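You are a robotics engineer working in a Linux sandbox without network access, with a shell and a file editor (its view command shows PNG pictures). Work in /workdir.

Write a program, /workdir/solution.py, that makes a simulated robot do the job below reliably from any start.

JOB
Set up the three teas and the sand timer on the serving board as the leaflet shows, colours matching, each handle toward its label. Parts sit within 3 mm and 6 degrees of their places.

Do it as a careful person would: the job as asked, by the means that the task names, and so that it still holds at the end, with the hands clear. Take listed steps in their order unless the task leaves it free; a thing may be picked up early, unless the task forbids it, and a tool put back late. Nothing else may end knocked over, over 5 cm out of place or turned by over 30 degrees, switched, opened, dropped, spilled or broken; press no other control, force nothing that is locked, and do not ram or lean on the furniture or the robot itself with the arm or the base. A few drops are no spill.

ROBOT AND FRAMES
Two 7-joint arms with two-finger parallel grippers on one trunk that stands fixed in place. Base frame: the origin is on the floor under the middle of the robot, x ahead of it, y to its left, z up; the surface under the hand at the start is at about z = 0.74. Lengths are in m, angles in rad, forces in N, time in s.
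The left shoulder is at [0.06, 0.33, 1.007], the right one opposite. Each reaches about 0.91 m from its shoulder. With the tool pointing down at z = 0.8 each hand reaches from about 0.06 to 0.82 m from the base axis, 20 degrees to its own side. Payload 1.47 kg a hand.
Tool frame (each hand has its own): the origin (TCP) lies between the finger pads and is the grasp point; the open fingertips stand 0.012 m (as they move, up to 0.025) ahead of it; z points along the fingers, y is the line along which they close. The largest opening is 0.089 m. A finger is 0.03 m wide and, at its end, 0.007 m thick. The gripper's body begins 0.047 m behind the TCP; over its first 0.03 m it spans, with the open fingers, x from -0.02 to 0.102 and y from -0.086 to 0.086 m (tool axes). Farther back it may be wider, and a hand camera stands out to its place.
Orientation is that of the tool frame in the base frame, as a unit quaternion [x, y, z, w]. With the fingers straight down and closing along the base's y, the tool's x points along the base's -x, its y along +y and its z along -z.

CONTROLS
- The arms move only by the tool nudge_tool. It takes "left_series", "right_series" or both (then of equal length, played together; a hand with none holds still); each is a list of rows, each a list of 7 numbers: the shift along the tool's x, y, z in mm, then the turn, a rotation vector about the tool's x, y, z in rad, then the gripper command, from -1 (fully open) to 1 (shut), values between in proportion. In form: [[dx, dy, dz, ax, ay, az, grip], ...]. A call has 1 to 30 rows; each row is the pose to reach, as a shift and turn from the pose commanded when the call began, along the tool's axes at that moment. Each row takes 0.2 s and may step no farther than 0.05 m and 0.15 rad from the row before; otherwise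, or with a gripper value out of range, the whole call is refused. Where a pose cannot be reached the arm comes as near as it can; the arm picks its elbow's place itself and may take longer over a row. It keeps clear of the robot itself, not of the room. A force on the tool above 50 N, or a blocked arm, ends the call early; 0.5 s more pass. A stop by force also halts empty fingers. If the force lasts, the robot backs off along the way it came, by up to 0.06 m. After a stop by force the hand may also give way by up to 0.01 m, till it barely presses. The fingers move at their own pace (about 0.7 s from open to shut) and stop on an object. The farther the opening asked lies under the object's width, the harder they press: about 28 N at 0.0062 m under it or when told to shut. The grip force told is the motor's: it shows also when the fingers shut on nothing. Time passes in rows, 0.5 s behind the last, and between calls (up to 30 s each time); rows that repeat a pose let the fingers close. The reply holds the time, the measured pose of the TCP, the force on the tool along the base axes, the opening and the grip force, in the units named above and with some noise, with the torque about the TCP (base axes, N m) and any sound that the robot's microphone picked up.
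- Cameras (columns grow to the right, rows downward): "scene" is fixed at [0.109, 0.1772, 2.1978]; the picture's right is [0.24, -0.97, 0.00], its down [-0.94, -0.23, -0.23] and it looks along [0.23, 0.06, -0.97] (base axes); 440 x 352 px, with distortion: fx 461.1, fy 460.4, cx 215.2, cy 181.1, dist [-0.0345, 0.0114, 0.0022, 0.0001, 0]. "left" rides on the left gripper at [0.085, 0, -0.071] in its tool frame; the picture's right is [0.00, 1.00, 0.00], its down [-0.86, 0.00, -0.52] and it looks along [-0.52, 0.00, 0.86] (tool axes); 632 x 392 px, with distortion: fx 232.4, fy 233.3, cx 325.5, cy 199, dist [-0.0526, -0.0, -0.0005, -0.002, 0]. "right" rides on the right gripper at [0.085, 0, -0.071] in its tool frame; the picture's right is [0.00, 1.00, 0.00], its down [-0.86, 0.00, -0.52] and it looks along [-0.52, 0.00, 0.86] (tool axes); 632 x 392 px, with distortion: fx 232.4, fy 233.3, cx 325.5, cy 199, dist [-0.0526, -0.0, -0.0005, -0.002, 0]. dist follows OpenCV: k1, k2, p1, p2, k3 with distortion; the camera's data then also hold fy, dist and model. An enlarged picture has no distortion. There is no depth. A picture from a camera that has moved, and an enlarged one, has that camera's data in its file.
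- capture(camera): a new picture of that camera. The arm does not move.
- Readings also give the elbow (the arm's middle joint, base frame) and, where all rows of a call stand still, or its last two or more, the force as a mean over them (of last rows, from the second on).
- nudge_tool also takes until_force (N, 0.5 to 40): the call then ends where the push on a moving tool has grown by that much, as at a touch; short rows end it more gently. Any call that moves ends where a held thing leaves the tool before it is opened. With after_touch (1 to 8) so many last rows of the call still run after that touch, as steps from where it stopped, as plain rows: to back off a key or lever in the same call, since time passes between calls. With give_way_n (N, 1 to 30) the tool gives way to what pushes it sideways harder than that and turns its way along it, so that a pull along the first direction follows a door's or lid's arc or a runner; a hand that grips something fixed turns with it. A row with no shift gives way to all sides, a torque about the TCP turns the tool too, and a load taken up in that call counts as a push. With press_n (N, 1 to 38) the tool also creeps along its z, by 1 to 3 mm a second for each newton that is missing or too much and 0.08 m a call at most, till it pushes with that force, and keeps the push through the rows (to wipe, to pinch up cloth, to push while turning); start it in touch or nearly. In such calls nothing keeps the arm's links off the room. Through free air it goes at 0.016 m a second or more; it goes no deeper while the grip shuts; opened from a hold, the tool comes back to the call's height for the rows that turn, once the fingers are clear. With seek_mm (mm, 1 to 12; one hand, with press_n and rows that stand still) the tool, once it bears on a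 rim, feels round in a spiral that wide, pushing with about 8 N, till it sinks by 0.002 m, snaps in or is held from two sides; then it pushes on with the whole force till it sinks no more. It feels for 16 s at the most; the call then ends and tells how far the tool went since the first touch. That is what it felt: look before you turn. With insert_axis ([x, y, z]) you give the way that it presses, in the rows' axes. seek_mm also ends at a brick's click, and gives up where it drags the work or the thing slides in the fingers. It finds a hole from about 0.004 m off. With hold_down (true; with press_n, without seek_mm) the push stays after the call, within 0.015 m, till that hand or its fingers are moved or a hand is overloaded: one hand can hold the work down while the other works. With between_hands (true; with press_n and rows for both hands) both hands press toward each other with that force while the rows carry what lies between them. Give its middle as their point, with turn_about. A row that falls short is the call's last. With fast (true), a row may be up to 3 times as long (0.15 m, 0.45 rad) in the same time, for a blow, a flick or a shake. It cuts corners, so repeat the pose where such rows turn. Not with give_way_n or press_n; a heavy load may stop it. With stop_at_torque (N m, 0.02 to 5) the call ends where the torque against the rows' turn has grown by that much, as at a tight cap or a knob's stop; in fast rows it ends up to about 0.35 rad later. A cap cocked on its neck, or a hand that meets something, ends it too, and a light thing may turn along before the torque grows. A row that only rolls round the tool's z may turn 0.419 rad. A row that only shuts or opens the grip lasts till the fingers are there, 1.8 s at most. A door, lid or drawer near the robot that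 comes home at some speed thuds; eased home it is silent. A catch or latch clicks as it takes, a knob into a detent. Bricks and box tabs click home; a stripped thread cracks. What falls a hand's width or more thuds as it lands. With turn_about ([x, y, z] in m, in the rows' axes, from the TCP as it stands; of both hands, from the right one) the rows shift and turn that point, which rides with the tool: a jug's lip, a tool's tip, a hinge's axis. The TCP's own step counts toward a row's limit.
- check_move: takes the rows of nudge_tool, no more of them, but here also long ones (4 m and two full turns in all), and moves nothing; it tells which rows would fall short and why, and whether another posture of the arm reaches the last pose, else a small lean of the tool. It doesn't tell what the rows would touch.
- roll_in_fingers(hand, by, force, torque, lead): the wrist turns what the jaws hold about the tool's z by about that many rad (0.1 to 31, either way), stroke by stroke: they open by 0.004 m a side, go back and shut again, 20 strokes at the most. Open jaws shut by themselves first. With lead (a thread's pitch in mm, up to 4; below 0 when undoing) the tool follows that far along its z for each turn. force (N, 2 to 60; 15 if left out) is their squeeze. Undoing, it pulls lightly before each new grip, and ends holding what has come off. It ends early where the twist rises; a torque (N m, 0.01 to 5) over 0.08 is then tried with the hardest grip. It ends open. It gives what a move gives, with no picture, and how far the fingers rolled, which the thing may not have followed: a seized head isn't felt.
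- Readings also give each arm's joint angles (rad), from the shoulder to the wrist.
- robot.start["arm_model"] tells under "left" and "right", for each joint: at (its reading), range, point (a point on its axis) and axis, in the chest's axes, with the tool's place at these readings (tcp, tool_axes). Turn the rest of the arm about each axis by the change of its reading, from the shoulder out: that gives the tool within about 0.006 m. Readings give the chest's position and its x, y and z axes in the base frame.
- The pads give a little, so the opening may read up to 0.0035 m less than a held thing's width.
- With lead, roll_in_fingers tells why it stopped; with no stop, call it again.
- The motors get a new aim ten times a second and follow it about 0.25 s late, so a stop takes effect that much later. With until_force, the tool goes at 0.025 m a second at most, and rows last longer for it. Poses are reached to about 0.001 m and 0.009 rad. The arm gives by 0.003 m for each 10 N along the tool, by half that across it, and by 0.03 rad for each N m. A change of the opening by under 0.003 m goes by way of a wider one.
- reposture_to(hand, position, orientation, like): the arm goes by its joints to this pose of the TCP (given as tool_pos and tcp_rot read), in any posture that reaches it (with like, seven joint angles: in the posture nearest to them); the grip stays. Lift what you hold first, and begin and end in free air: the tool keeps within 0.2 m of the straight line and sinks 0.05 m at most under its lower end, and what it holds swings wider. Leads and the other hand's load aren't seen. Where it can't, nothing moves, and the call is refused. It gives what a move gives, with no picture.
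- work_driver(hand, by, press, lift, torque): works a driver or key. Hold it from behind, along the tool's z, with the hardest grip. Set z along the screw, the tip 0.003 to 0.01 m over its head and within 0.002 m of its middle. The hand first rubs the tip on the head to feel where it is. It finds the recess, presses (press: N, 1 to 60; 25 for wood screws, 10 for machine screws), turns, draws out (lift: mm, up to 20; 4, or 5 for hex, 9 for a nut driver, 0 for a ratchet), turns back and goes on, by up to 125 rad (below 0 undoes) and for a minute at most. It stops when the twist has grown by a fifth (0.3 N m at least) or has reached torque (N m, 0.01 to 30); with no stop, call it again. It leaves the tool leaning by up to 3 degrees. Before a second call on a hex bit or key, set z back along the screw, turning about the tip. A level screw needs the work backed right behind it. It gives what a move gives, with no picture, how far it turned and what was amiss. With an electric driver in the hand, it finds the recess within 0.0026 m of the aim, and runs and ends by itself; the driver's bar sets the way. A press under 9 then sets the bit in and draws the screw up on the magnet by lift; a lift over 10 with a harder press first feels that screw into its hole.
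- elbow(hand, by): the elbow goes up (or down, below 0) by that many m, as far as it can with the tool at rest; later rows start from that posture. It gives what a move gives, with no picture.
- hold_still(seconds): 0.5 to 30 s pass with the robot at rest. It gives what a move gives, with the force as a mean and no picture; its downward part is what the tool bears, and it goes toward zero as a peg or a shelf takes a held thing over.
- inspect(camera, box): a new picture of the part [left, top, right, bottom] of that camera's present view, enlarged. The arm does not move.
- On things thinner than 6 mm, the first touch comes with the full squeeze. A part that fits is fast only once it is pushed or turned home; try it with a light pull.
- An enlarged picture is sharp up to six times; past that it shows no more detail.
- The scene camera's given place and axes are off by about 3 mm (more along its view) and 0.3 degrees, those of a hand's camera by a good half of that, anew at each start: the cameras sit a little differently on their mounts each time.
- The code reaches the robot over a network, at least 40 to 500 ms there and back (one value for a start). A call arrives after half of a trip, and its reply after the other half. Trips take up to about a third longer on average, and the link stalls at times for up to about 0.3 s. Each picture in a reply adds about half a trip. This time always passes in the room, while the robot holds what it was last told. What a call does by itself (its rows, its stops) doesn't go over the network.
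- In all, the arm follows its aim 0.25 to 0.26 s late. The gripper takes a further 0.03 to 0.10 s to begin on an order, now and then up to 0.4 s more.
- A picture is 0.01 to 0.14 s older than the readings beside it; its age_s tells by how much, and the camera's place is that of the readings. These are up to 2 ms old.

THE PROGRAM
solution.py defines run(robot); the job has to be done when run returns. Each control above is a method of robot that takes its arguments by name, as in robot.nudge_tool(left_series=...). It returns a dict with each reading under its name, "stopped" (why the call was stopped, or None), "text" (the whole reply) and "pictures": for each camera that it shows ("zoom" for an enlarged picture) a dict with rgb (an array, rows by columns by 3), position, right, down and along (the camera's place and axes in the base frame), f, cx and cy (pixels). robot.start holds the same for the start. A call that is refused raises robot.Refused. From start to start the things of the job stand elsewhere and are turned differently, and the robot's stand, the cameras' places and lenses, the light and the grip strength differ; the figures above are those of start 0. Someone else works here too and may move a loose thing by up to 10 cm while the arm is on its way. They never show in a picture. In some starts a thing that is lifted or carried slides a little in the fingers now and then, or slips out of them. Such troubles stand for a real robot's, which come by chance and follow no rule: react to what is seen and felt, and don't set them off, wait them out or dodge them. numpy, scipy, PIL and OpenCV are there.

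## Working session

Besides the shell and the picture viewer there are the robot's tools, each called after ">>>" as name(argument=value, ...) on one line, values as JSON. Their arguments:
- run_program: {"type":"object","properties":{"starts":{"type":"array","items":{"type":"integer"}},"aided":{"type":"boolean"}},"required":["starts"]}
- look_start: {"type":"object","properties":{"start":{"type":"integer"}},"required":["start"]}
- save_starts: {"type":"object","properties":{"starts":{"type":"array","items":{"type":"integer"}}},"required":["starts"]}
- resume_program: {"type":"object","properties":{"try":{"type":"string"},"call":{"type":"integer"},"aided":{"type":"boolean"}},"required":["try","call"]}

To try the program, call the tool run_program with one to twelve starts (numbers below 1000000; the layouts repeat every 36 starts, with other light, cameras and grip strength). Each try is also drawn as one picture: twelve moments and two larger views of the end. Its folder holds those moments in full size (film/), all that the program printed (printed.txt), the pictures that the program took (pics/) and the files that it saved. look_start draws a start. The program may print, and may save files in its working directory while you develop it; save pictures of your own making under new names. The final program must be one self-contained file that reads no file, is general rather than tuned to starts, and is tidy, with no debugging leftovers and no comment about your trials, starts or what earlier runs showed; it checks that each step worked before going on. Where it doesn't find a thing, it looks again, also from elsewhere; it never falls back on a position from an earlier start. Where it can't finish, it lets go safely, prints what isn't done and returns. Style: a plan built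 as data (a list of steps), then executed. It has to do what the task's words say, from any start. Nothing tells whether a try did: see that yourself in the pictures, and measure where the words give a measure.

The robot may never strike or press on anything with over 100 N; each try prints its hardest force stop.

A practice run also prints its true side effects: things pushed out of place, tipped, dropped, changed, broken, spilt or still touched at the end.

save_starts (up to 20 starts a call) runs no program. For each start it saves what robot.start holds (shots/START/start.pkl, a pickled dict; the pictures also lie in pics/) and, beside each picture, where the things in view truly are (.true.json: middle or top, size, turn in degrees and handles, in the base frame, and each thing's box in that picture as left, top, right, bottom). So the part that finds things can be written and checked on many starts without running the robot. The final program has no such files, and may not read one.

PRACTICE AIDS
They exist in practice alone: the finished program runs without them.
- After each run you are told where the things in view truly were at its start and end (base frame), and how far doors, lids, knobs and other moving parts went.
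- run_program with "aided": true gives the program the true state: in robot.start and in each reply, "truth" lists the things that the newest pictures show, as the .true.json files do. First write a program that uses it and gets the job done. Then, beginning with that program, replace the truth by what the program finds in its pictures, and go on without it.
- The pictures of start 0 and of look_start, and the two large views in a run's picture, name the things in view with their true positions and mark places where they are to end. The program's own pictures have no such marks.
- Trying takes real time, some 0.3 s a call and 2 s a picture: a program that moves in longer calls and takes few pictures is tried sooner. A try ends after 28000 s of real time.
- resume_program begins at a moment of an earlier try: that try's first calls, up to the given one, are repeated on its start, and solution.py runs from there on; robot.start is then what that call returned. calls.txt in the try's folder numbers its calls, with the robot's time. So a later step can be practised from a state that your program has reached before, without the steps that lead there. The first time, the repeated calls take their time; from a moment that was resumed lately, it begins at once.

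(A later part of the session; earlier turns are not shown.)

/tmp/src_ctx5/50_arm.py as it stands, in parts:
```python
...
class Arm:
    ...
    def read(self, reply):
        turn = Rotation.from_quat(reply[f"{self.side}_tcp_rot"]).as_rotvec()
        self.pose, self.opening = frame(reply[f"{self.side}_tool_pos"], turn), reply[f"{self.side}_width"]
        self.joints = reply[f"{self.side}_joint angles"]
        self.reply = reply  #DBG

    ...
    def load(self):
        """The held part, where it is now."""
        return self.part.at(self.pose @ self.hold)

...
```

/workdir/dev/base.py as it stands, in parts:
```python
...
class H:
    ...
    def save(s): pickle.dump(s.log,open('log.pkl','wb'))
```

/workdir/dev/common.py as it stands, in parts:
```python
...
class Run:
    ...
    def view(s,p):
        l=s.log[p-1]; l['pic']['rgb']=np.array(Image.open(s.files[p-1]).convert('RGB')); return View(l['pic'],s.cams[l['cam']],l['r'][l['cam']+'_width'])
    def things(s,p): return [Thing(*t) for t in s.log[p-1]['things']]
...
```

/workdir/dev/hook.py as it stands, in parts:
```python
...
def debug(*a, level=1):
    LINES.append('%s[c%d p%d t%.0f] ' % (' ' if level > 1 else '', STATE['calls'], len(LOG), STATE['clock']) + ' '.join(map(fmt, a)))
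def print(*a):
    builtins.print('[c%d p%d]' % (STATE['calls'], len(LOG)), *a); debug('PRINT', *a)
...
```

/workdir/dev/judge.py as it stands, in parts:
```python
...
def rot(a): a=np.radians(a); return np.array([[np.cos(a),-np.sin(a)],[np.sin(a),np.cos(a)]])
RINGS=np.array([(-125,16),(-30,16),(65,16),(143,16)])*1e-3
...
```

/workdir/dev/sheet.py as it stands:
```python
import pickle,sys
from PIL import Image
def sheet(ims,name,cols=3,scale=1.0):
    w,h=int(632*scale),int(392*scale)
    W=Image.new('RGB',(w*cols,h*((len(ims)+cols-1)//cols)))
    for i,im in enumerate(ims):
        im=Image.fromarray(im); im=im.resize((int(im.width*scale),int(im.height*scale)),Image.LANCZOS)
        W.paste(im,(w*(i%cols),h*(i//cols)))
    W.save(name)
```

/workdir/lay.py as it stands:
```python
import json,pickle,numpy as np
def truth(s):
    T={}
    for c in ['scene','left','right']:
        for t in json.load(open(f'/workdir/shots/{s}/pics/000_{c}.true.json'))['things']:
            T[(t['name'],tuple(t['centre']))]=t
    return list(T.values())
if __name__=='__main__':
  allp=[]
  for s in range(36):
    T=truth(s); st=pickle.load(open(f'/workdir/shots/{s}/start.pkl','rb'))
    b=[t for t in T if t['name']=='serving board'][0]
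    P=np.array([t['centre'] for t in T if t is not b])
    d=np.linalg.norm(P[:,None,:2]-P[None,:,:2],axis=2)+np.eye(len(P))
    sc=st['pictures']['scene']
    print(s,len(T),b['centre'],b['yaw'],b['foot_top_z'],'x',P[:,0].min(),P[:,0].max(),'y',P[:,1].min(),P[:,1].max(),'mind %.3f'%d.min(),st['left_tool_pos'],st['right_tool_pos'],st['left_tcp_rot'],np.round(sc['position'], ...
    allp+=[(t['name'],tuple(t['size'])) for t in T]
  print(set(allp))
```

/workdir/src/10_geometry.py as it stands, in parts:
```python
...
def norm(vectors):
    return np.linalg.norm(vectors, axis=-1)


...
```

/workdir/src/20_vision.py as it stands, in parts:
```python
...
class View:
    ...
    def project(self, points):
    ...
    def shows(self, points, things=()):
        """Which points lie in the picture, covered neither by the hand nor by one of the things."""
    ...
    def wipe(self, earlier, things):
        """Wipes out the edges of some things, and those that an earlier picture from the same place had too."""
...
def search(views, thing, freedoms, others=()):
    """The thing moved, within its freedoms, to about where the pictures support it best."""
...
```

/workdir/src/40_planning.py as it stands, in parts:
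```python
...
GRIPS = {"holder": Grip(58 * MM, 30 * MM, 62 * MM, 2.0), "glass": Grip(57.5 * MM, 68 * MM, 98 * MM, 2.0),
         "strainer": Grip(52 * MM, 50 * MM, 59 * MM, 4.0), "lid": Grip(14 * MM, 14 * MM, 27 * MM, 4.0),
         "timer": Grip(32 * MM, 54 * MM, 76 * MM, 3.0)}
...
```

>>> run_program(starts=[72,73,78,89,62,63,64,65], aided=true)

```text
start 72: the program ran to its end; ended at 2363 s after 1407 calls; force stops 0; side effects: none; picture: runs/021_start72/film.png
truly, at the start (base frame, m): serving board middle [0.555, 0.25, 0.75], turned -90.0 degrees; glass holder middle [0.564, 0.528, 0.772], turned 132.0 degrees; tea glass middle [0.487, 0.676, 0.789], turned 70.0 degrees; black strainer middle [0.374, -0.014, 0.769], turned 4.0 degrees; black strainer lid middle [0.678, 0.388, 0.753], turned -36.0 degrees; glass holder middle [0.412, 0.541, 0.772], turned -34.0 degrees; tea glass middle [0.705, 0.051, 0.789], turned -65.0 degrees; green strainer middle [0.361, 0.323, 0.769], turned -125.0 degrees; green strainer lid middle [0.377, -0.134, 0.753], turned -49.0 degrees; glass holder middle [0.704, -0.055, 0.772], turned -77.0 degrees; tea glass middle [0.509, -0.019, 0.789], turned -29.0 degrees; pink strainer middle [0.389, 0.12, 0.769], turned -165.0 degrees; pink strainer lid middle [0.353, 0.214, 0.753], turned 76.0 degrees; sand timer middle [0.685, -0.138, 0.778], turned 55.0 degrees; tea leaflet middle [0.833, 0.328, 0.873], turned -89.0 degrees
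truly, at the end (base frame, m): serving board middle [0.555, 0.25, 0.75], turned -90.0 degrees; glass holder middle [0.556, 0.375, 0.784], turned -91.0 degrees; tea glass middle [0.571, 0.28, 0.817], turned -3.0 degrees; black strainer middle [0.573, 0.375, 0.85], turned 73.0 degrees; black strainer lid middle [0.573, 0.375, 0.886], turned -84.0 degrees; glass holder middle [0.556, 0.28, 0.784], turned -91.0 degrees; tea glass middle [0.571, 0.185, 0.817], turned -95.0 degrees; green strainer middle [0.571, 0.281, 0.85], turned -156.0 degrees; green strainer lid middle [0.572, 0.281, 0.886], turned 0.0 degrees; glass holder middle [0.556, 0.185, 0.784], turned -91.0 degrees; tea glass middle [0.572, 0.375, 0.817], turned 21.0 degrees; pink strainer middle [0.572, 0.185, 0.85], turned -162.0 degrees; pink strainer lid middle [0.353, 0.214, 0.753], turned 76.0 degrees; sand timer middle [0.571, 0.106, 0.79], turned 52.0 degrees
[c128 p19] holder on ring 1: the holder slipped out of the fingers
[c318 p59] glass on ring 2: the glass slipped out of the fingers
[c450 p88] pink strainer on ring 3: the pink strainer slipped out of the fingers
[c576 p114] pink strainer on ring 3: no strainer is to be seen
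[c698 p138] pink strainer on ring 3: no strainer is to be seen
[c819 p162] pink strainer on ring 3: no strainer is to be seen
[c823 p162] GIVE UP pink strainer on ring 3
[c844 p165] black lid on ring 1: the black lid slipped out of the fingers
[c970 p191] black lid on ring 1: no lid is to be seen
[c1091 p215] black lid on ring 1: no lid is to be seen
[c1212 p239] black lid on ring 1: no lid is to be seen
[c1216 p239] GIVE UP black lid on ring 1
[c1253 p245] green lid on ring 2: the green lid does not sit right
[c1306 p254] timer on ring 4: the timer slipped out of the fingers
[c1401 p272] not done: pink strainer on ring 3
[c1401 p272] not done: black lid on ring 1

start 73: the program ran to its end; ended at 2646 s after 1628 calls; force stops 0; side effects: none; picture: runs/021_start73/film.png
truly, at the start (base frame, m): serving board middle [0.612, 0.151, 0.75], turned -90.0 degrees; glass holder middle [0.42, 0.415, 0.772], turned -174.0 degrees; tea glass middle [0.615, 0.465, 0.789], turned -64.0 degrees; black strainer middle [0.459, -0.182, 0.769], turned 113.0 degrees; black strainer lid middle [0.371, 0.124, 0.753], turned -72.0 degrees; glass holder middle [0.532, 0.575, 0.772], turned -61.0 degrees; tea glass middle [0.745, 0.12, 0.789], turned 92.0 degrees; green strainer middle [0.768, 0.466, 0.769], turned -97.0 degrees; green strainer lid middle [0.479, 0.114, 0.753], turned 116.0 degrees; glass holder middle [0.727, -0.244, 0.772], turned -91.0 degrees; tea glass middle [0.747, -0.097, 0.789], turned 139.0 degrees; pink strainer middle [0.457, 0.012, 0.769], turned 87.0 degrees; pink strainer lid middle [0.444, 0.231, 0.753], turned -23.0 degrees; sand timer middle [0.403, -0.086, 0.778], turned -36.0 degrees
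truly, at the end (base frame, m): serving board middle [0.612, 0.151, 0.75], turned -90.0 degrees; glass holder middle [0.612, 0.18, 0.784], turned -91.0 degrees; tea glass middle [0.628, 0.275, 0.817], turned -90.0 degrees; black strainer middle [0.459, -0.182, 0.769], turned 113.0 degrees; black strainer lid middle [0.371, 0.124, 0.753], turned -72.0 degrees; glass holder middle [0.613, 0.276, 0.784], turned -90.0 degrees; tea glass middle [0.628, 0.085, 0.817], turned 111.0 degrees; green strainer middle [0.773, 0.297, 0.765], turned -70.0 degrees; green strainer lid middle [0.479, 0.114, 0.753], turned 116.0 degrees; glass holder middle [0.613, 0.086, 0.784], turned -91.0 degrees; tea glass middle [0.628, 0.179, 0.817], turned 159.0 degrees; pink strainer middle [0.628, 0.084, 0.85], turned 108.0 degrees; pink strainer lid middle [0.629, 0.088, 0.891], turned -32.0 degrees; sand timer middle [0.626, 0.007, 0.79], turned -59.0 degrees
[c112 p19] holder on ring 1: the holder slipped out of the fingers
[c281 p53] glass on ring 1: the glass slipped out of the fingers
[c432 p84] glass on ring 1: the holder is not where it was
[c589 p115] glass on ring 1: the holder is not where it was
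[c746 p146] glass on ring 1: the holder is not where it was
[c765 p148] GIVE UP glass on ring 1
[c1074 p211] green strainer on ring 2: the green strainer slipped out of the fingers
[c1120 p221] green strainer on ring 2: the green strainer is out of reach
[c1124 p221] green strainer on ring 2: the green strainer is out of reach
[c1128 p221] green strainer on ring 2: the green strainer is out of reach
[c1132 p221] GIVE UP green strainer on ring 2
[c1175 p230] pink lid on ring 3: the pink lid slipped out of the fingers
[c1300 p256] pink lid on ring 3: no lid is to be seen
[c1422 p280] pink lid on ring 3: no lid is to be seen
[c1544 p304] pink lid on ring 3: no lid is to be seen
[c1548 p304] GIVE UP pink lid on ring 3
[c1571 p307] timer on ring 4: the timer slipped out of the fingers
[c1621 p317] not done: glass on ring 1
[c1621 p317] not done: green strainer on ring 2
[c1621 p317] not done: pink lid on ring 3

start 78: the program ran to its end; ended at 2225 s after 1673 calls; force stops 0; side effects: none; picture: runs/021_start78/film.png
truly, at the start (base frame, m): serving board middle [0.656, 0.065, 0.75], turned 68.0 degrees; glass holder middle [0.798, 0.34, 0.772], turned 65.0 degrees; tea glass middle [0.506, 0.437, 0.789], turned -81.0 degrees; black strainer middle [0.395, -0.066, 0.769], turned -99.0 degrees; black strainer lid middle [0.441, 0.224, 0.753], turned 90.0 degrees; glass holder middle [0.61, 0.458, 0.772], turned -54.0 degrees; tea glass middle [0.792, -0.251, 0.789], turned -71.0 degrees; green strainer middle [0.424, 0.31, 0.769], turned -67.0 degrees; green strainer lid middle [0.453, 0.147, 0.753], turned -69.0 degrees; glass holder middle [0.559, -0.382, 0.772], turned -71.0 degrees; tea glass middle [0.625, -0.276, 0.789], turned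 38.0 degrees; pink strainer middle [0.531, -0.202, 0.769], turned -101.0 degrees; pink strainer lid middle [0.457, 0.054, 0.753], turned 74.0 degrees; sand timer middle [0.407, -0.18, 0.778], turned -42.0 degrees; tea leaflet middle [0.914, 0.047, 0.873], turned -88.0 degrees
truly, at the end (base frame, m): serving board middle [0.656, 0.065, 0.75], turned 68.0 degrees; glass holder middle [0.645, 0.038, 0.784], turned 68.0 degrees; tea glass middle [0.687, 0.239, 0.788], turned 179.0 degrees; black strainer middle [0.541, -0.211, 0.774], turned -117.0 degrees; black strainer lid middle [0.441, 0.224, 0.753], turned 90.0 degrees; glass holder middle [0.695, 0.202, 0.792], turned -10.0 degrees; tea glass middle [0.787, -0.029, 0.766], turned 20.0 degrees; green strainer middle [0.424, 0.31, 0.769], turned -67.0 degrees; green strainer lid middle [0.453, 0.147, 0.753], turned -69.0 degrees; glass holder middle [0.589, -0.106, 0.785], turned -69.0 degrees; tea glass middle [0.561, -0.141, 0.777], turned -35.0 degrees; pink strainer middle [0.662, 0.33, 0.766], turned 9.0 degrees; pink strainer lid middle [0.715, 0.386, 0.754], turned -78.0 degrees; sand timer middle [0.795, 0.21, 0.756], turned -173.0 degrees
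[c196 p33] holder on ring 3: the holder slipped out of the fingers
[c320 p59] glass on ring 2: the glass slipped out of the fingers
[c369 p69] glass on ring 2: the glass is out of reach
[c373 p69] glass on ring 2: the glass is out of reach
[c377 p69] glass on ring 2: the glass is out of reach
[c381 p69] GIVE UP glass on ring 2
[c433 p78] black strainer on ring 1: the black strainer slipped out of the fingers
[c561 p104] black strainer on ring 1: no strainer is to be seen
[c683 p128] black strainer on ring 1: no strainer is to be seen
[c805 p152] black strainer on ring 1: no strainer is to be seen
[c809 p152] GIVE UP black strainer on ring 1
[c828 p155] pink strainer on ring 3: the pink strainer is not where it was
[c899 p164] pink lid on ring 3: the pink lid slipped out of the fingers
[c1025 p190] pink lid on ring 3: no lid is to be seen
[c1147 p214] pink lid on ring 3: no lid is to be seen
[c1269 p238] pink lid on ring 3: no lid is to be seen
[c1273 p238] GIVE UP pink lid on ring 3
[c1296 p241] timer on ring 4: the timer slipped out of the fingers
[c1422 p267] timer on ring 4: no timer is to be seen
[c1544 p291] timer on ring 4: no timer is to be seen
[c1666 p315] timer on ring 4: no timer is to be seen
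[c1670 p315] GIVE UP timer on ring 4
[c1670 p315] not done: glass on ring 2
[c1670 p315] not done: black strainer on ring 1
[c1670 p315] not done: pink lid on ring 3
[c1670 p315] not done: timer on ring 4

start 89: the program ran to its end; ended at 1333 s after 815 calls; force stops 0; side effects: none; picture: runs/021_start89/film.png
truly, at the start (base frame, m): serving board middle [0.675, 0.168, 0.75], turned -95.0 degrees; glass holder middle [0.498, 0.361, 0.772], turned 53.0 degrees; tea glass middle [0.887, 0.412, 0.789], turned -178.0 degrees; black strainer middle [0.517, -0.156, 0.769], turned 32.0 degrees; black strainer lid middle [0.551, 0.467, 0.753], turned 23.0 degrees; glass holder middle [0.738, 0.463, 0.772], turned -60.0 degrees; tea glass middle [0.638, -0.074, 0.789], turned 68.0 degrees; green strainer middle [0.65, 0.587, 0.769], turned -165.0 degrees; green strainer lid middle [0.422, 0.102, 0.753], turned -87.0 degrees; glass holder middle [0.82, -0.208, 0.772], turned -3.0 degrees; tea glass middle [0.669, -0.171, 0.789], turned -35.0 degrees; pink strainer middle [0.532, 0.057, 0.769], turned -120.0 degrees; pink strainer lid middle [0.474, 0.262, 0.753], turned 172.0 degrees; sand timer middle [0.705, -0.263, 0.778], turned -156.0 degrees
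truly, at the end (base frame, m): serving board middle [0.675, 0.168, 0.75], turned -95.0 degrees; glass holder middle [0.678, 0.198, 0.784], turned -95.0 degrees; tea glass middle [0.703, 0.291, 0.817], turned 108.0 degrees; black strainer middle [0.704, 0.29, 0.85], turned 77.0 degrees; black strainer lid middle [0.551, 0.467, 0.753], turned 23.0 degrees; glass holder middle [0.688, 0.292, 0.784], turned -97.0 degrees; tea glass middle [0.694, 0.195, 0.817], turned 63.0 degrees; green strainer middle [0.529, 0.374, 0.769], turned 26.0 degrees; green strainer lid middle [0.422, 0.102, 0.753], turned -87.0 degrees; glass holder middle [0.67, 0.102, 0.784], turned -96.0 degrees; tea glass middle [0.686, 0.101, 0.817], turned -40.0 degrees; pink strainer middle [0.532, 0.057, 0.769], turned -120.0 degrees; pink strainer lid middle [0.474, 0.262, 0.753], turned 172.0 degrees; sand timer middle [0.705, -0.263, 0.778], turned -156.0 degrees
[c183 p35] holder on ring 3: something is under the holder
[c195 p37] something is under the holder
[c205 p39] something is under the holder
[c243 p44] holder on ring 3: the holder slipped out of the fingers
[c356 p67] glass on ring 1: the glass slipped out of the fingers
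[c508 p98] glass on ring 1: the holder is not where it was
[c638 p123] glass on ring 3: the glass is not where it was
[c725 p138] green strainer on ring 2: the green strainer slipped out of the fingers
[c792 p151] green strainer on ring 2: the left arm can't follow its route
[c796 p151] the left arm refuses: it found no way there; nothing moved
[c799 p151] the left arm can't follow its route
[c802 p151] the left arm can't follow its route
[c805 p151] the left arm can't follow its route
[c805 p151] GIVE UP green strainer on ring 2
[c805 p151] not done: green strainer on ring 2

start 62: the program ran to its end; ended at 2709 s after 1782 calls; force stops 0; side effects: none; picture: runs/021_start62/film.png
truly, at the start (base frame, m): serving board middle [0.574, 0.108, 0.75], turned -92.0 degrees; glass holder middle [0.692, 0.378, 0.772], turned -10.0 degrees; tea glass middle [0.845, 0.439, 0.789], turned -117.0 degrees; black strainer middle [0.465, -0.163, 0.769], turned 173.0 degrees; black strainer lid middle [0.424, 0.336, 0.753], turned -180.0 degrees; glass holder middle [0.523, 0.379, 0.772], turned 18.0 degrees; tea glass middle [0.765, -0.216, 0.789], turned -155.0 degrees; green strainer middle [0.747, 0.235, 0.769], turned -32.0 degrees; green strainer lid middle [0.623, -0.168, 0.753], turned -36.0 degrees; glass holder middle [0.408, -0.299, 0.772], turned 21.0 degrees; tea glass middle [0.689, -0.344, 0.789], turned -108.0 degrees; pink strainer middle [0.718, -0.033, 0.769], turned 110.0 degrees; pink strainer lid middle [0.38, 0.02, 0.753], turned 103.0 degrees; sand timer middle [0.601, -0.285, 0.778], turned -171.0 degrees
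truly, at the end (base frame, m): serving board middle [0.574, 0.108, 0.75], turned -92.0 degrees; glass holder middle [0.577, 0.168, 0.79], turned -92.0 degrees; tea glass middle [0.594, 0.233, 0.817], turned -90.0 degrees; black strainer middle [0.593, 0.167, 0.84], turned 177.0 degrees; black strainer lid middle [0.424, 0.336, 0.753], turned -180.0 degrees; glass holder middle [0.579, 0.234, 0.784], turned -91.0 degrees; tea glass middle [0.765, -0.216, 0.789], turned -155.0 degrees; green strainer middle [0.747, 0.235, 0.769], turned -32.0 degrees; green strainer lid middle [0.623, -0.168, 0.753], turned -36.0 degrees; glass holder middle [0.572, 0.044, 0.784], turned -92.0 degrees; tea glass middle [0.587, 0.043, 0.817], turned -70.0 degrees; pink strainer middle [0.587, 0.043, 0.85], turned 127.0 degrees; pink strainer lid middle [0.588, 0.043, 0.886], turned 89.0 degrees; sand timer middle [0.547, -0.018, 0.769], turned -111.0 degrees
[c144 p26] holder on ring 2: the holder slipped out of the fingers
[c299 p56] holder on ring 2: the right arm was stopped on its way
[c301 p56] the right arm was stopped on its way
[c470 p86] holder on ring 2: the left arm was stopped on its way
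[c472 p86] the left arm was stopped on its way
[c637 p116] holder on ring 2: the left arm was stopped on its way
[c639 p116] the left arm was stopped on its way
[c654 p118] GIVE UP holder on ring 2
[c815 p152] glass on ring 1: the glass is not where it was
[c903 p167] black strainer on ring 1: the black strainer slipped out of the fingers
[c1029 p193] black strainer on ring 1: no strainer is to be seen
[c1151 p217] black strainer on ring 1: no strainer is to be seen
[c1273 p241] black strainer on ring 1: no strainer is to be seen
[c1277 p241] GIVE UP black strainer on ring 1
[c1324 p250] pink lid on ring 3: the pink lid slipped out of the fingers
[c1452 p276] pink lid on ring 3: no lid is to be seen
[c1573 p300] pink lid on ring 3: no lid is to be seen
[c1695 p324] pink lid on ring 3: no lid is to be seen
[c1699 p324] GIVE UP pink lid on ring 3
[c1716 p327] timer on ring 4: the timer slipped out of the fingers
[c1767 p337] timer on ring 4: the timer is out of reach
[c1771 p337] timer on ring 4: the timer is out of reach
[c1775 p337] timer on ring 4: the timer is out of reach
[c1779 p337] GIVE UP timer on ring 4
[c1779 p337] not done: holder on ring 2
[c1779 p337] not done: black strainer on ring 1
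[c1779 p337] not done: pink lid on ring 3
[c1779 p337] not done: timer on ring 4

start 63: the program ran to its end; ended at 2515 s after 1422 calls; force stops 0; side effects: none; picture: runs/021_start63/film.png
truly, at the start (base frame, m): serving board middle [0.56, 0.249, 0.75], turned -90.0 degrees; glass holder middle [0.494, 0.527, 0.772], turned 58.0 degrees; tea glass middle [0.703, 0.65, 0.789], turned 103.0 degrees; black strainer middle [0.578, 0.013, 0.769], turned 90.0 degrees; black strainer lid middle [0.558, 0.637, 0.753], turned 27.0 degrees; glass holder middle [0.37, 0.552, 0.772], turned -155.0 degrees; tea glass middle [0.692, -0.001, 0.789], turned -103.0 degrees; green strainer middle [0.371, 0.414, 0.769], turned -40.0 degrees; green strainer lid middle [0.374, 0.054, 0.753], turned -148.0 degrees; glass holder middle [0.706, -0.157, 0.772], turned 58.0 degrees; tea glass middle [0.553, -0.14, 0.789], turned -50.0 degrees; pink strainer middle [0.694, 0.125, 0.769], turned 144.0 degrees; pink strainer lid middle [0.414, 0.315, 0.753], turned -138.0 degrees; sand timer middle [0.397, -0.112, 0.778], turned 99.0 degrees
truly, at the end (base frame, m): serving board middle [0.56, 0.249, 0.75], turned -90.0 degrees; glass holder middle [0.561, 0.279, 0.784], turned -91.0 degrees; tea glass middle [0.576, 0.185, 0.817], turned 24.0 degrees; black strainer middle [0.578, 0.013, 0.769], turned 90.0 degrees; black strainer lid middle [0.558, 0.637, 0.753], turned 27.0 degrees; glass holder middle [0.56, 0.374, 0.784], turned -90.0 degrees; tea glass middle [0.577, 0.279, 0.817], turned -160.0 degrees; green strainer middle [0.578, 0.279, 0.85], turned -60.0 degrees; green strainer lid middle [0.374, 0.054, 0.753], turned -148.0 degrees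; glass holder middle [0.561, 0.184, 0.784], turned -90.0 degrees; tea glass middle [0.49, -0.085, 0.767], turned -119.0 degrees; pink strainer middle [0.576, 0.184, 0.85], turned 144.0 degrees; pink strainer lid middle [0.607, 0.231, 0.767], turned -122.0 degrees; sand timer middle [0.523, 0.142, 0.768], turned 0.0 degrees
[c222 p38] holder on ring 3: the holder slipped out of the fingers
[c326 p59] glass on ring 1: the glass slipped out of the fingers
[c374 p69] glass on ring 1: the glass is out of reach
[c378 p69] glass on ring 1: the glass is out of reach
[c382 p69] glass on ring 1: the glass is out of reach
[c386 p69] GIVE UP glass on ring 1
[c399 p71] glass on ring 2: the glass slipped out of the fingers
[c549 p101] green strainer on ring 2: the green strainer slipped out of the fingers
[c674 p127] green strainer on ring 2: no strainer is to be seen
[c795 p151] green strainer on ring 2: no strainer is to be seen
[c916 p175] green strainer on ring 2: no strainer is to be seen
[c920 p175] GIVE UP green strainer on ring 2
[c967 p184] pink lid on ring 3: the pink lid slipped out of the fingers
[c1092 p210] pink lid on ring 3: no lid is to be seen
[c1212 p234] pink lid on ring 3: no lid is to be seen
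[c1333 p258] pink lid on ring 3: no lid is to be seen
[c1337 p258] GIVE UP pink lid on ring 3
[c1358 p261] timer on ring 4: the timer slipped out of the fingers
[c1407 p271] timer on ring 4: the timer is out of reach
[c1411 p271] timer on ring 4: the timer is out of reach
[c1415 p271] timer on ring 4: the timer is out of reach
[c1419 p271] GIVE UP timer on ring 4
[c1419 p271] not done: glass on ring 1
[c1419 p271] not done: green strainer on ring 2
[c1419 p271] not done: pink lid on ring 3
[c1419 p271] not done: timer on ring 4

start 64: the program ran to its end; ended at 1923 s after 1345 calls; force stops 0; side effects: none; picture: runs/021_start64/film.png
truly, at the start (base frame, m): serving board middle [0.583, 0.239, 0.75], turned -89.0 degrees; glass holder middle [0.66, 0.476, 0.772], turned -86.0 degrees; tea glass middle [0.689, 0.696, 0.789], turned -91.0 degrees; black strainer middle [0.629, -0.131, 0.769], turned -32.0 degrees; black strainer lid middle [0.491, 0.591, 0.753], turned 7.0 degrees; glass holder middle [0.383, 0.579, 0.772], turned -95.0 degrees; tea glass middle [0.496, -0.096, 0.789], turned 71.0 degrees; green strainer middle [0.496, 0.503, 0.769], turned 45.0 degrees; green strainer lid middle [0.414, -0.052, 0.753], turned -175.0 degrees; glass holder middle [0.423, -0.216, 0.772], turned 26.0 degrees; tea glass middle [0.314, 0.21, 0.789], turned -112.0 degrees; pink strainer middle [0.622, -0.01, 0.769], turned 160.0 degrees; pink strainer lid middle [0.415, 0.204, 0.753], turned -32.0 degrees; sand timer middle [0.388, 0.06, 0.778], turned 165.0 degrees
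truly, at the end (base frame, m): serving board middle [0.583, 0.239, 0.75], turned -89.0 degrees; glass holder middle [0.584, 0.364, 0.784], turned -90.0 degrees; tea glass middle [0.6, 0.174, 0.817], turned -141.0 degrees; black strainer middle [0.599, 0.364, 0.85], turned 8.0 degrees; black strainer lid middle [0.598, 0.364, 0.886], turned -32.0 degrees; glass holder middle [0.584, 0.268, 0.784], turned -90.0 degrees; tea glass middle [0.682, 0.262, 0.767], turned 10.0 degrees; green strainer middle [0.496, 0.503, 0.769], turned 45.0 degrees; green strainer lid middle [0.414, -0.052, 0.753], turned -175.0 degrees; glass holder middle [0.585, 0.174, 0.784], turned -90.0 degrees; tea glass middle [0.599, 0.363, 0.817], turned -82.0 degrees; pink strainer middle [0.6, 0.175, 0.85], turned 174.0 degrees; pink strainer lid middle [0.415, 0.204, 0.753], turned -32.0 degrees; sand timer middle [0.398, 0.054, 0.756], turned -123.0 degrees
[c169 p33] holder on ring 3: the holder slipped out of the fingers
[c269 p53] glass on ring 1: the glass slipped out of the fingers
[c463 p93] glass on ring 2: the glass is out of reach
[c467 p93] glass on ring 2: the glass is out of reach
[c471 p93] glass on ring 2: the glass is out of reach
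[c475 p93] glass on ring 2: the glass is out of reach
[c479 p93] GIVE UP glass on ring 2
[c545 p108] pink strainer on ring 3: the pink strainer slipped out of the fingers
[c671 p134] pink strainer on ring 3: no strainer is to be seen
[c793 p158] pink strainer on ring 3: no strainer is to be seen
[c914 p182] pink strainer on ring 3: no strainer is to be seen
[c918 p182] GIVE UP pink strainer on ring 3
[c965 p191] timer on ring 4: the timer slipped out of the fingers
[c1094 p217] timer on ring 4: no timer is to be seen
[c1216 p241] timer on ring 4: no timer is to be seen
[c1338 p265] timer on ring 4: no timer is to be seen
[c1342 p265] GIVE UP timer on ring 4
[c1342 p265] not done: glass on ring 2
[c1342 p265] not done: pink strainer on ring 3
[c1342 p265] not done: timer on ring 4

start 65: the program ran to its end; ended at 2171 s after 1389 calls; force stops 0; side effects: none; picture: runs/021_start65/film.png
truly, at the start (base frame, m): serving board middle [0.537, 0.113, 0.75], turned -84.0 degrees; glass holder middle [0.366, 0.21, 0.772], turned 178.0 degrees; tea glass middle [0.608, 0.427, 0.789], turned 137.0 degrees; black strainer middle [0.404, -0.328, 0.769], turned 20.0 degrees; black strainer lid middle [0.321, 0.415, 0.753], turned -80.0 degrees; glass holder middle [0.479, 0.507, 0.772], turned 2.0 degrees; tea glass middle [0.402, -0.038, 0.789], turned 3.0 degrees; green strainer middle [0.415, 0.379, 0.769], turned -88.0 degrees; green strainer lid middle [0.308, 0.092, 0.753], turned -6.0 degrees; glass holder middle [0.521, -0.286, 0.772], turned -25.0 degrees; tea glass middle [0.429, -0.16, 0.789], turned -171.0 degrees; pink strainer middle [0.566, -0.143, 0.769], turned 33.0 degrees; pink strainer lid middle [0.283, 0.331, 0.753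], turned 47.0 degrees; sand timer middle [0.272, -0.025, 0.778], turned 5.0 degrees; tea leaflet middle [0.774, 0.105, 0.873], turned -83.0 degrees
truly, at the end (base frame, m): serving board middle [0.537, 0.113, 0.75], turned -84.0 degrees; glass holder middle [0.534, 0.143, 0.784], turned -84.0 degrees; tea glass middle [0.541, 0.239, 0.817], turned 111.0 degrees; black strainer middle [0.542, 0.239, 0.85], turned 65.0 degrees; black strainer lid middle [0.541, 0.239, 0.886], turned -115.0 degrees; glass holder middle [0.526, 0.238, 0.784], turned -85.0 degrees; tea glass middle [0.56, 0.05, 0.817], turned 19.0 degrees; green strainer middle [0.55, 0.144, 0.85], turned -122.0 degrees; green strainer lid middle [0.551, 0.144, 0.886], turned 8.0 degrees; glass holder middle [0.544, 0.049, 0.784], turned -84.0 degrees; tea glass middle [0.55, 0.144, 0.817], turned -155.0 degrees; pink strainer middle [0.559, 0.05, 0.85], turned 57.0 degrees; pink strainer lid middle [0.283, 0.331, 0.753], turned 47.0 degrees; sand timer middle [0.506, -0.013, 0.768], turned 6.0 degrees
[c257 p49] holder on ring 3: the holder slipped out of the fingers
[c354 p69] glass on ring 1: the glass slipped out of the fingers
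[c513 p104] pink strainer on ring 3: the pink strainer slipped out of the fingers
[c641 p130] pink strainer on ring 3: no strainer is to be seen
[c763 p154] pink strainer on ring 3: no strainer is to be seen
[c885 p178] pink strainer on ring 3: no strainer is to be seen
[c889 p178] GIVE UP pink strainer on ring 3
[c933 p187] green lid on ring 2: the green lid slipped out of the fingers
[c1059 p213] green lid on ring 2: no lid is to be seen
[c1180 p237] green lid on ring 2: no lid is to be seen
[c1301 p261] green lid on ring 2: no lid is to be seen
[c1305 p261] GIVE UP green lid on ring 2
[c1326 p264] timer on ring 4: the timer slipped out of the fingers
[c1374 p274] timer on ring 4: the timer is out of reach
[c1378 p274] timer on ring 4: the timer is out of reach
[c1382 p274] timer on ring 4: the timer is out of reach
[c1386 p274] GIVE UP timer on ring 4
[c1386 p274] not done: pink strainer on ring 3
[c1386 p274] not done: green lid on ring 2
[c1386 p274] not done: timer on ring 4
```

```bash
cd /workdir/dev && cat > drops.py <<'E'
import sys,glob,pickle,re,numpy as np
from judge import rot,RINGS
NAMES = {'holder': 'glass holder', 'glass': 'tea glass', 'timer': 'sand timer'}
def cases(prefix):
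  for d in sorted(glob.glob(f'/workdir/runs/{prefix}*')):
    L=pickle.load(open(d+'/log.pkl','rb'))['log']; lines=open(d+'/debug.txt').read().split('\n'); mode='nat'
    for i,l in enumerate(lines):
        if 'INJECT' in l: mode=l.split('INJECT ')[1].split()[0]
        m=re.search(r' p(\d+) .*PRINT (?:(\w+) )?(holder|glass|strainer|lid|timer) on ring (\d): .*slipped',l)
        if m:
            p,col,kind,ring=int(m[1]),m[2],m[3],int(m[4])-1; name=NAMES.get(kind) or f'{col} strainer'+(' lid' if kind=='lid' else '')
            known=[T[:2,3] for k,T,c in L[p]['things'] if k==kind and c==col]; t=None
            for q in range(p,min(p+10,len(L))):
                T=L[q]['truth']; T=T['things'] if isinstance(T,dict) else T
                b=[x for x in T if x['name']=='serving board'] or b
                c=[x for x in T if x['name']==name and all(np.linalg.norm(x['centre'][:2]-k)>.02 for k in known)]
                if c: t=c[0]; break
            yield d,p,kind,col,ring,mode,t,b[0],lines[i+1:]; mode='nat'
if __name__=='__main__':
  for d,p,kind,col,ring,mode,t,b,rest in cases(sys.argv[1]):
    nxt=next((re.sub(r'\s+',' ',l.split('] ',1)[1]) for l in rest if 'truth fallen' in l or 'PRINT' in l or ' cost ' in l),'')
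    loc=(np.array(t['centre'][:2])-b['centre'][:2])@rot(b['yaw'])*1e3 if t else None
    print(d.split('start')[1],'p%d'%p,kind,ring,mode,t and 'loc %4.0f %4.0f (seat %4.0f %4.0f) z %3.0f tilt %3d'%(*loc,*(loc-RINGS[ring]*1e3),t['centre'][2]*1e3-740,t['tilt']),'|',nxt[-60:])
E
python drops.py 021 | sort -k3,3 -s
```

```text
63 p59 glass 0 tip loc  334  -70 (seat  459  -86) z  27 tilt  88 |  truth fallen est-true [ 0.25 0.38 -0.05] tilt 88 
63 p71 glass 1 nat loc  302   64 (seat  332   48) z  27 tilt  88 |  truth fallen est-true [ 0.49 0.34 -0.05] tilt 88 
64 p53 glass 0 aside loc  -76   17 (seat   49    1) z 123 tilt   0 | glass on ring 1 left cost 0.0 tilt 0 [0.315 0.21 0.74 ]
65 p69 glass 0 tip loc -301   75 (seat -176   59) z  49 tilt   0 | glass on ring 1 left cost 0.0 tilt 0 [0.581 0.421 0.74 ]
72 p59 glass 1 tip loc -399 -100 (seat -369 -116) z  49 tilt   0 | glass on ring 2 left cost 0.0 tilt 0 [0.455 0.649 0.74 ]
73 p53 glass 0 seat loc -125   16 (seat   -0    0) z  77 tilt   0 | glass on ring 1 left cost 0.1 tilt 15 [0.745 0.12 0.74 ]
78 p59 glass 1 aside loc  -38 -157 (seat   -8 -173) z  26 tilt  88 |  truth fallen est-true [0.487 0.1 0.946] tilt 88 
89 p67 glass 0 seat loc -125   15 (seat    0   -1) z  77 tilt   0 | glass on ring 1 left cost 0.1 tilt 10 [ 0.638 -0.075 0.74 ]
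62 p26 holder 1 aside loc  -61    3 (seat  -31  -13) z  50 tilt   0 | older on ring 2 right cost 0.5 tilt 10 [ 0.404 -0.284 0.74 ]
63 p38 holder 2 aside loc  120   20 (seat   55    4) z  53 tilt  16 |  truth fallen est-true [0.907 0.083 0.061] tilt 16 yaw 0.3
64 p33 holder 2 aside loc   90   10 (seat   25   -6) z  50 tilt   0 |  truth fallen est-true [-0.224 0.922 -0.459] tilt 0 yaw 0.6
65 p49 holder 2 aside loc   99    4 (seat   34  -12) z  51 tilt   3 |  truth fallen est-true [-0.22 0.77 1.34] tilt 3 yaw -0.4
72 p19 holder 0 aside loc -144   -1 (seat  -19  -17) z  50 tilt   0 |  truth fallen est-true [ 0.53 0.46 -1.7 ] tilt 0 yaw 0.9
73 p19 holder 0 aside loc -157    1 (seat  -32  -15) z  50 tilt   2 | truth fallen est-true [ 0.984 -0.111 -0.095] tilt 2 yaw -0.7
78 p33 holder 2 aside loc   93    6 (seat   28  -10) z  50 tilt   3 |  truth fallen est-true [ 1.2 0.41 -0.33] tilt 3 yaw -1.4
89 p44 holder 2 aside loc   85    3 (seat   20  -13) z  50 tilt   0 |  truth fallen est-true [ 1.06 -0.51 0.64] tilt 0 yaw -2.7
62 p250 lid 2 seat loc   64   16 (seat   -1    0) z 146 tilt   0 | PRINT pink lid on ring 3: no lid is to be seen
63 p184 lid 2 aside loc   18   47 (seat  -47   31) z  27 tilt 150 | PRINT pink lid on ring 3: no lid is to be seen
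65 p187 lid 1 seat loc  -29   17 (seat    1    1) z 146 tilt   0 | PRINT green lid on ring 2: no lid is to be seen
72 p165 lid 0 seat loc -125   18 (seat    0    2) z 146 tilt   0 | PRINT black lid on ring 1: no lid is to be seen
73 p230 lid 2 seat loc   63   17 (seat   -2    1) z 151 tilt  15 | PRINT pink lid on ring 3: no lid is to be seen
78 p164 lid 2 seat loc   63   16 (seat   -2   -0) z 151 tilt  11 | PRINT pink lid on ring 3: no lid is to be seen
62 p167 strainer 0 aside loc  -60   17 (seat   65    1) z 100 tilt  69 | PRINT black strainer on ring 1: no strainer is to be seen
63 p101 strainer 1 seat loc  -29   18 (seat    1    2) z 110 tilt   0 | PRINT green strainer on ring 2: no strainer is to be seen
64 p108 strainer 2 seat loc   64   16 (seat   -1   -0) z 110 tilt   0 | PRINT pink strainer on ring 3: no strainer is to be seen
65 p104 strainer 2 seat loc   65   15 (seat   -0   -1) z 110 tilt   0 | PRINT pink strainer on ring 3: no strainer is to be seen
72 p88 strainer 2 seat loc   65   17 (seat    0    1) z 110 tilt   0 | PRINT pink strainer on ring 3: no strainer is to be seen
73 p211 strainer 1 aside loc -146  161 (seat -116  145) z  25 tilt  79 |  truth fallen est-true [0.773 0.214 0.898] tilt 79 
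78 p78 strainer 0 seat loc -126   16 (seat   -1   -0) z 110 tilt   0 | PRINT black strainer on ring 1: no strainer is to be seen
89 p138 strainer 1 aside loc -145 -117 (seat -115 -133) z  26 tilt  78 |  truth fallen est-true [ 0.22 0.48 -0.1 ] tilt 78 
62 p327 timer 3 seat loc  127  -23 (seat  -16  -39) z  29 tilt  93 |  truth fallen est-true [ 8.27 45.7 -11.27] tilt 93 
63 p261 timer 3 aside loc  107  -37 (seat  -36  -53) z  28 tilt  90 |  truth fallen est-true [49.32 -6.63 1.88] tilt 90 
64 p191 timer 3 tip loc  182 -188 (seat   39 -204) z  16 tilt  90 | PRINT timer on ring 4: no timer is to be seen
65 p264 timer 3 aside loc  122  -44 (seat  -21  -60) z  28 tilt  90 |  truth fallen est-true [48.74 5.73 4.59] tilt 90 
72 p254 timer 3 aside loc  170   57 (seat   27   41) z  57 tilt   0 |  truth fallen est-true [ 0.11 -0.05 -0.65] tilt 0 
73 p307 timer 3 tip loc  211 -231 (seat   68 -247) z  38 tilt   0 | timer on ring 4 left cost 0.0 tilt 0 [ 0.381 -0.06 0.74 ]
78 p241 timer 3 seat loc  187  -75 (seat   44  -91) z  16 tilt  90 | PRINT timer on ring 4: no timer is to be seen
```

```bash
cd /workdir/dev && export OMP_NUM_THREADS=1 && cat > t24.py <<'E'
from common import *
from drops import cases
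def prep(d,p):
    R=Run(d.split('/')[-1]); first=[R.view(i) for i in range(1,9)]; views=[R.view(i) for i in range(p+3,p+11)]; known=R.things(p+10)
    for v,e in zip(views,first): v.wipe(e,[t for t in known if t.kind in GRIPS])
    return R,views,known
if __name__=='__main__':
  ims=[]
  for d,p,kind,col,ring,mode,t,b,rest in cases('021'):
    if kind!='timer' or t['tilt']<30: continue
    R,views,known=prep(d,p); c=np.array(t['centre']); row=[]
    vs=sorted(views,key=lambda v:norm(v.eye-c)+1e3*(not v.shows(c[None],known)[0]))[:2]
    for v in vs:
        x,y=v.project(c).astype(int)
        for im in (v.rgb*1.4,v.rgb*1.4*v.kept[...,None]+(1-v.kept[...,None])*[0,0,150]):
            im=np.pad(im.clip(0,255),((60,60),(60,60),(0,0)))[y:y+120,x:x+120]; row.append(cv2.resize(im.astype('u1'),None,fx=2,fy=2))
    ims.append(np.hstack(row))
  Image.fromarray(np.vstack(ims)).save('../v/a.png')
E
python t24.py
```

```text
(no output)
```

View /workdir/v/a.png

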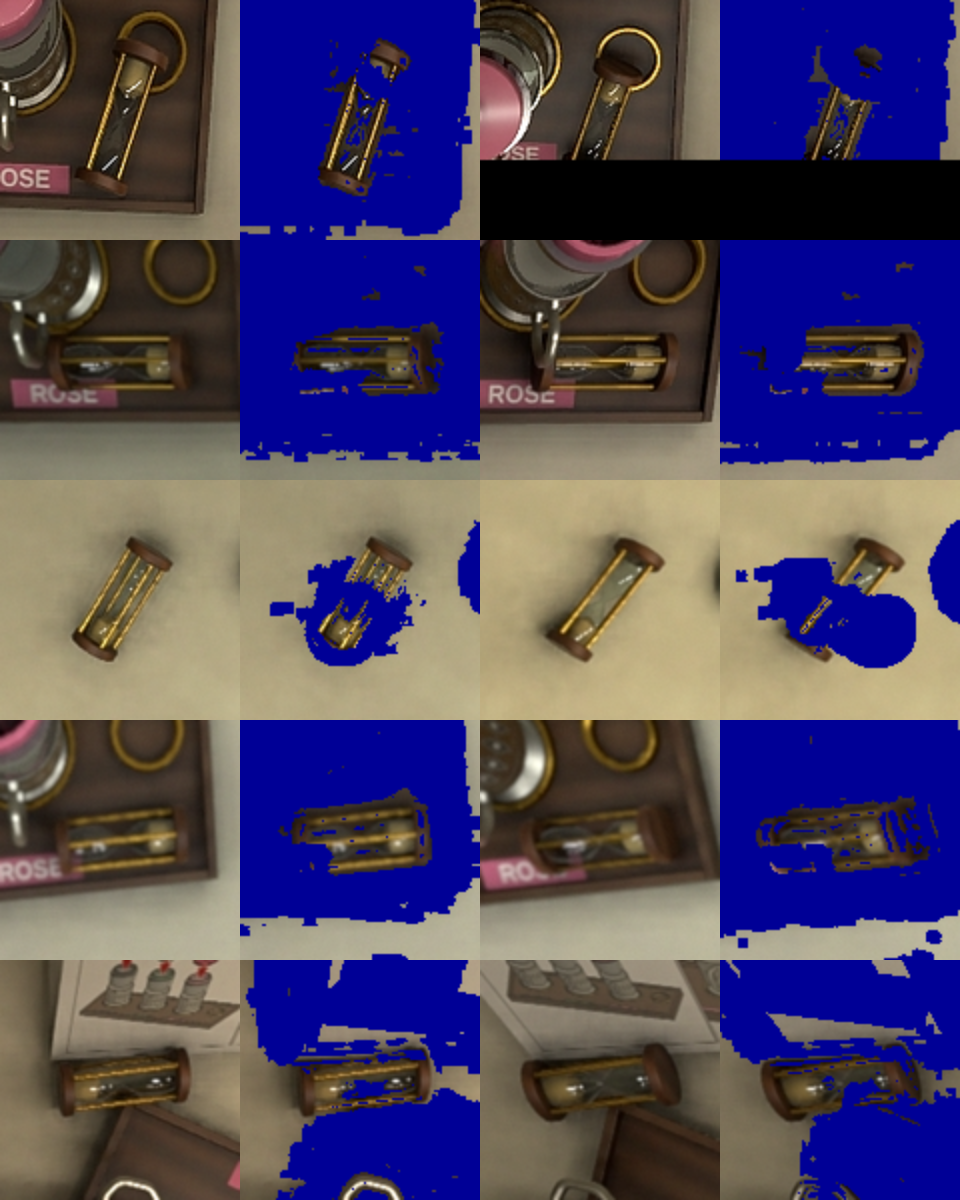

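```bash
cd /workdir/runs && f(){ awk -v a=$2 -v b=$3 '{match($0,/\[c[0-9]+/); c=substr($0,RSTART+2,RLENGTH-2)+0; if(c>=a&&c<=b) print}' 021_start$1/debug.txt | grep -v "cand\|^ \[" | cut -c1-${4:-170}; echo; }; f 89 160 225; f 89 755 805 330; f 62 250 302 260; f 63 382 400; f 64 400 464
```

```text
[c170 p32 t308]       handle 0.6 0.66
[c170 p32 t308]       truth pre-grasp est-true [-0.19 -0.29  0.  ] tilt 0 yaw 0.4
[c172 p32 t314]    gripped 0.0592 pose err [-0.46 -0.38 -0.6 ]
[c174 p33 t317]    in hand w 0.0598 [0.55 0.07 0.02] pitch -0.0 0.45
[c174 p33 t317]       handle 7.4 0.24
[c174 p33 t317]       truth in hand est-true [-0.78 -0.7  23.63] tilt 1 yaw 0.4
[c181 p35 t325]    in hand w 0.0598 [-0.18  0.02  0.01] pitch -0.1 0.52
[c181 p35 t325]       handle 7.3 0.20
[c181 p35 t325]       truth in hand est-true [-1.01 -0.58 23.22] tilt 1 yaw -0.1
[c183 p35 t333]    entry err [-0.09  0.93 23.24]
[c183 p35 t333]    touch [-0.09  0.93 23.24] stop
[c183 p35 t333] PRINT holder on ring 3: something is under the holder
[c193 p37 t344]    in hand w 0.0598 [-0.25 -0.   -0.01] pitch -0.2 0.51
[c193 p37 t344]       handle 8.6 0.27
[c193 p37 t344]       truth in hand est-true [ 0.64 -1.17 22.77] tilt 1 yaw -0.1
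[c195 p37 t352]    entry err [ 0.85  0.4  23.23]
[c195 p37 t352]    touch [ 0.85  0.4  23.23] stop
[c195 p37 t352] PRINT something is under the holder
[c203 p39 t362]    in hand w 0.0592 [-0.379 -0.926  0.076] pitch -0.1 0.51
[c203 p39 t362]       handle -11.3 0.23
[c203 p39 t362]       truth in hand est-true [-1.05 -1.68 23.58] tilt 1 yaw 4.2
[c205 p39 t371]    entry err [-0.13 -0.49 25.31]
[c205 p39 t371]    touch [-0.13 -0.49 25.31] stop
[c205 p39 t371] PRINT something is under the holder
[c212 p41 t378]    in hand w 0.0588 [ -7.45   0.62 -29.31] pitch -3.7 0.67
[c212 p41 t378]       handle -6.0 0.28
[c212 p41 t378]       truth in hand est-true [-3.64 -2.82 -3.3 ] tilt 6 yaw 5.9
[c213 p41 t385]    entry err [ 1.16 -0.86 12.75]
[c215 p41 t389]    touch [ 0.46  0.5  -1.85] stop
[c220 p41 t400] holder on ring 3 left cost 0.4 tilt 0 [0.434 0.011 0.74 ]

[c771 p148 t1234]    seek fallen green strainer on ring 2
[c771 p148 t1234]    fallen green strainer [0.571 0.323 0.766] lean 78 False
[c771 p148 t1234]       truth fallen est-true [ 0.22  0.48 -0.1 ] tilt 78 
[c771 p148 t1234] relay green strainer on ring 2 left cost 13.0 tilt -35 [0.6   0.319 0.76 ] [0.463 0.383 0.74 ]
[c785 p150 t1280]       truth pre-grasp est-true [ 0.02  0.46 -0.1 ] tilt 78 
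[c787 p150 t1285]    gripped 0.0511 pose err [ 0.54  0.38 -0.41]
[c789 p151 t1288]    in hand w 0.0511 [-0.51 -0.36  0.37] pitch 0.2 0.61
[c789 p151 t1288]       truth in hand est-true [ 0.29 -0.03  0.11] tilt 78 
[c792 p151 t1292] SHORT left hand would fall short: row 5 (row 5: joint 5, 6, 7 at its end (1 is at the shoulder); short by 0.004 m and 0.07 rad; another posture of the arm reaches the last pose)
[c792 p151 t1292] PRINT green strainer on ring 2: the left arm can't follow its route
[c796 p151 t1297] PRINT the left arm refuses: it found no way there; nothing moved
[c799 p151 t1299] SHORT left hand would fall short: row 6, 7 (row 6: joint 5, 6 at its end (1 is at the shoulder); short by 0.039 m and 0.14 rad; another posture of the arm reaches the last pose)
[c799 p151 t1299] PRINT the left arm can't follow its route
[c802 p151 t1302] SHORT left hand would fall short: row 7, 8, 9, 10, 11, 12, 13, 14 (row 7: joint 6 at its end (1 is at the shoulder); short by 0.009 m and 0.052 rad; another posture of the arm reaches the last pose)
[c802 p151 t1302] PRINT the left arm can't follow its route
[c805 p151 t1305] SHORT left hand would fall short: row 4, 5, 6, 7 (row 4: joint 6, 7 at its end (1 is at the shoulder); short by 0.006 m and 0.017 rad; another posture of the arm reaches the last pose)
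[c805 p151 t1305] PRINT the left arm can't follow its route
[c805 p151 t1305] PRINT GIVE UP green strainer on ring 2
[c805 p151 t1305] PRINT not done: green strainer on ring 2

[c269 p52 t412] holder on ring 2 right cost 0.5 tilt 10 [ 0.404 -0.284  0.74 ]
[c283 p54 t432]       handle 1.2 0.64
[c283 p54 t432]       truth pre-grasp est-true [0.05 0.02 0.  ] tilt 0 yaw 0.4
[c285 p54 t438]    gripped 0.0584 pose err [-0.37 -0.57 -0.37]
[c287 p55 t441]    in hand w 0.0584 [-0.28 -0.19 -0.18] pitch -0.0 0.70
[c287 p55 t441]       handle -0.1 0.48
[c287 p55 t441]       truth in hand est-true [ 0.385  0.709 -0.766] tilt 0 yaw 0.3
[c299 p56 t457] STOP None 0.01969097259766939 0.030145529551918546 [0.843, 0.855, -0.152, 1.182, 0.019, 0.939, 0.628] clock: 456.6
[c299 p56 t457] PRINT holder on ring 2: the right arm was stopped on its way
[c301 p56 t460] STOP None 0.018733504234978104 0.029879144333205484 [0.843, 0.824, -0.152, 1.105, 0.01, 1.075, 0.625] clock: 459.9
[c301 p56 t460] PRINT the right arm was stopped on its way

[c382 p69 t746] PRINT glass on ring 1: the glass is out of reach
[c386 p69 t759] PRINT GIVE UP glass on ring 1
[c386 p69 t759] glass on ring 2 left cost 0.1 tilt 15 [ 0.692 -0.002  0.74 ]
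[c396 p71 t780]       truth pre-grasp est-true [-0.18 -0.4   0.  ] tilt 0 
[c398 p71 t786]    gripped 0.0573 pose err [-0.313 -0.781  0.278]
[c399 p71 t789] TEXT ["left joints allow a turn about the tool's z of: [3.316, -3.316]", 'stopped in row 10 (left hand): the held thing left the tool; the commanded pose 
[c399 p71 t789] PRINT glass on ring 2: the glass slipped out of the fingers

[c410 p81 t593]       truth pre-grasp est-true [ 0.47 -0.13  0.  ] tilt 0 
[c412 p81 t598]    gripped 0.0565 pose err [ 0.13 -0.17  0.45]
[c414 p82 t601]    in hand w 0.0565 [-0.41  0.61  0.18] pitch 0.1 0.70
[c414 p82 t601]       truth in hand est-true [-0.45  0.21 -0.26] tilt 0 
[c423 p84 t610]    in hand w 0.0565 [ 0.04  0.02 -0.03] pitch 0.0 0.72
[c423 p84 t610]       truth in hand est-true [ 0.51 -0.22  0.35] tilt 0 
[c424 p84 t612]    entry err [-0.11 -0.82 48.27]
[c426 p84 t618]    touch [ 0.27 -0.34  0.06] stop
[c430 p85 t624]    seated True vs ring [ 0.28 -0.28  0.  ] turn 0.0
[c430 p85 t624]       truth seated est-true [-0.04  0.38  0.  ] tilt 0 
[c463 p93 t659]    seek fallen glass on ring 2
[c463 p93 t659]    fallen glass [0.659 0.272 0.782] lean 97 True
[c463 p93 t659]       truth fallen est-true [-23.43   9.69  14.75] tilt 88 
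[c463 p93 t659] PRINT glass on ring 2: the glass is out of reach
```

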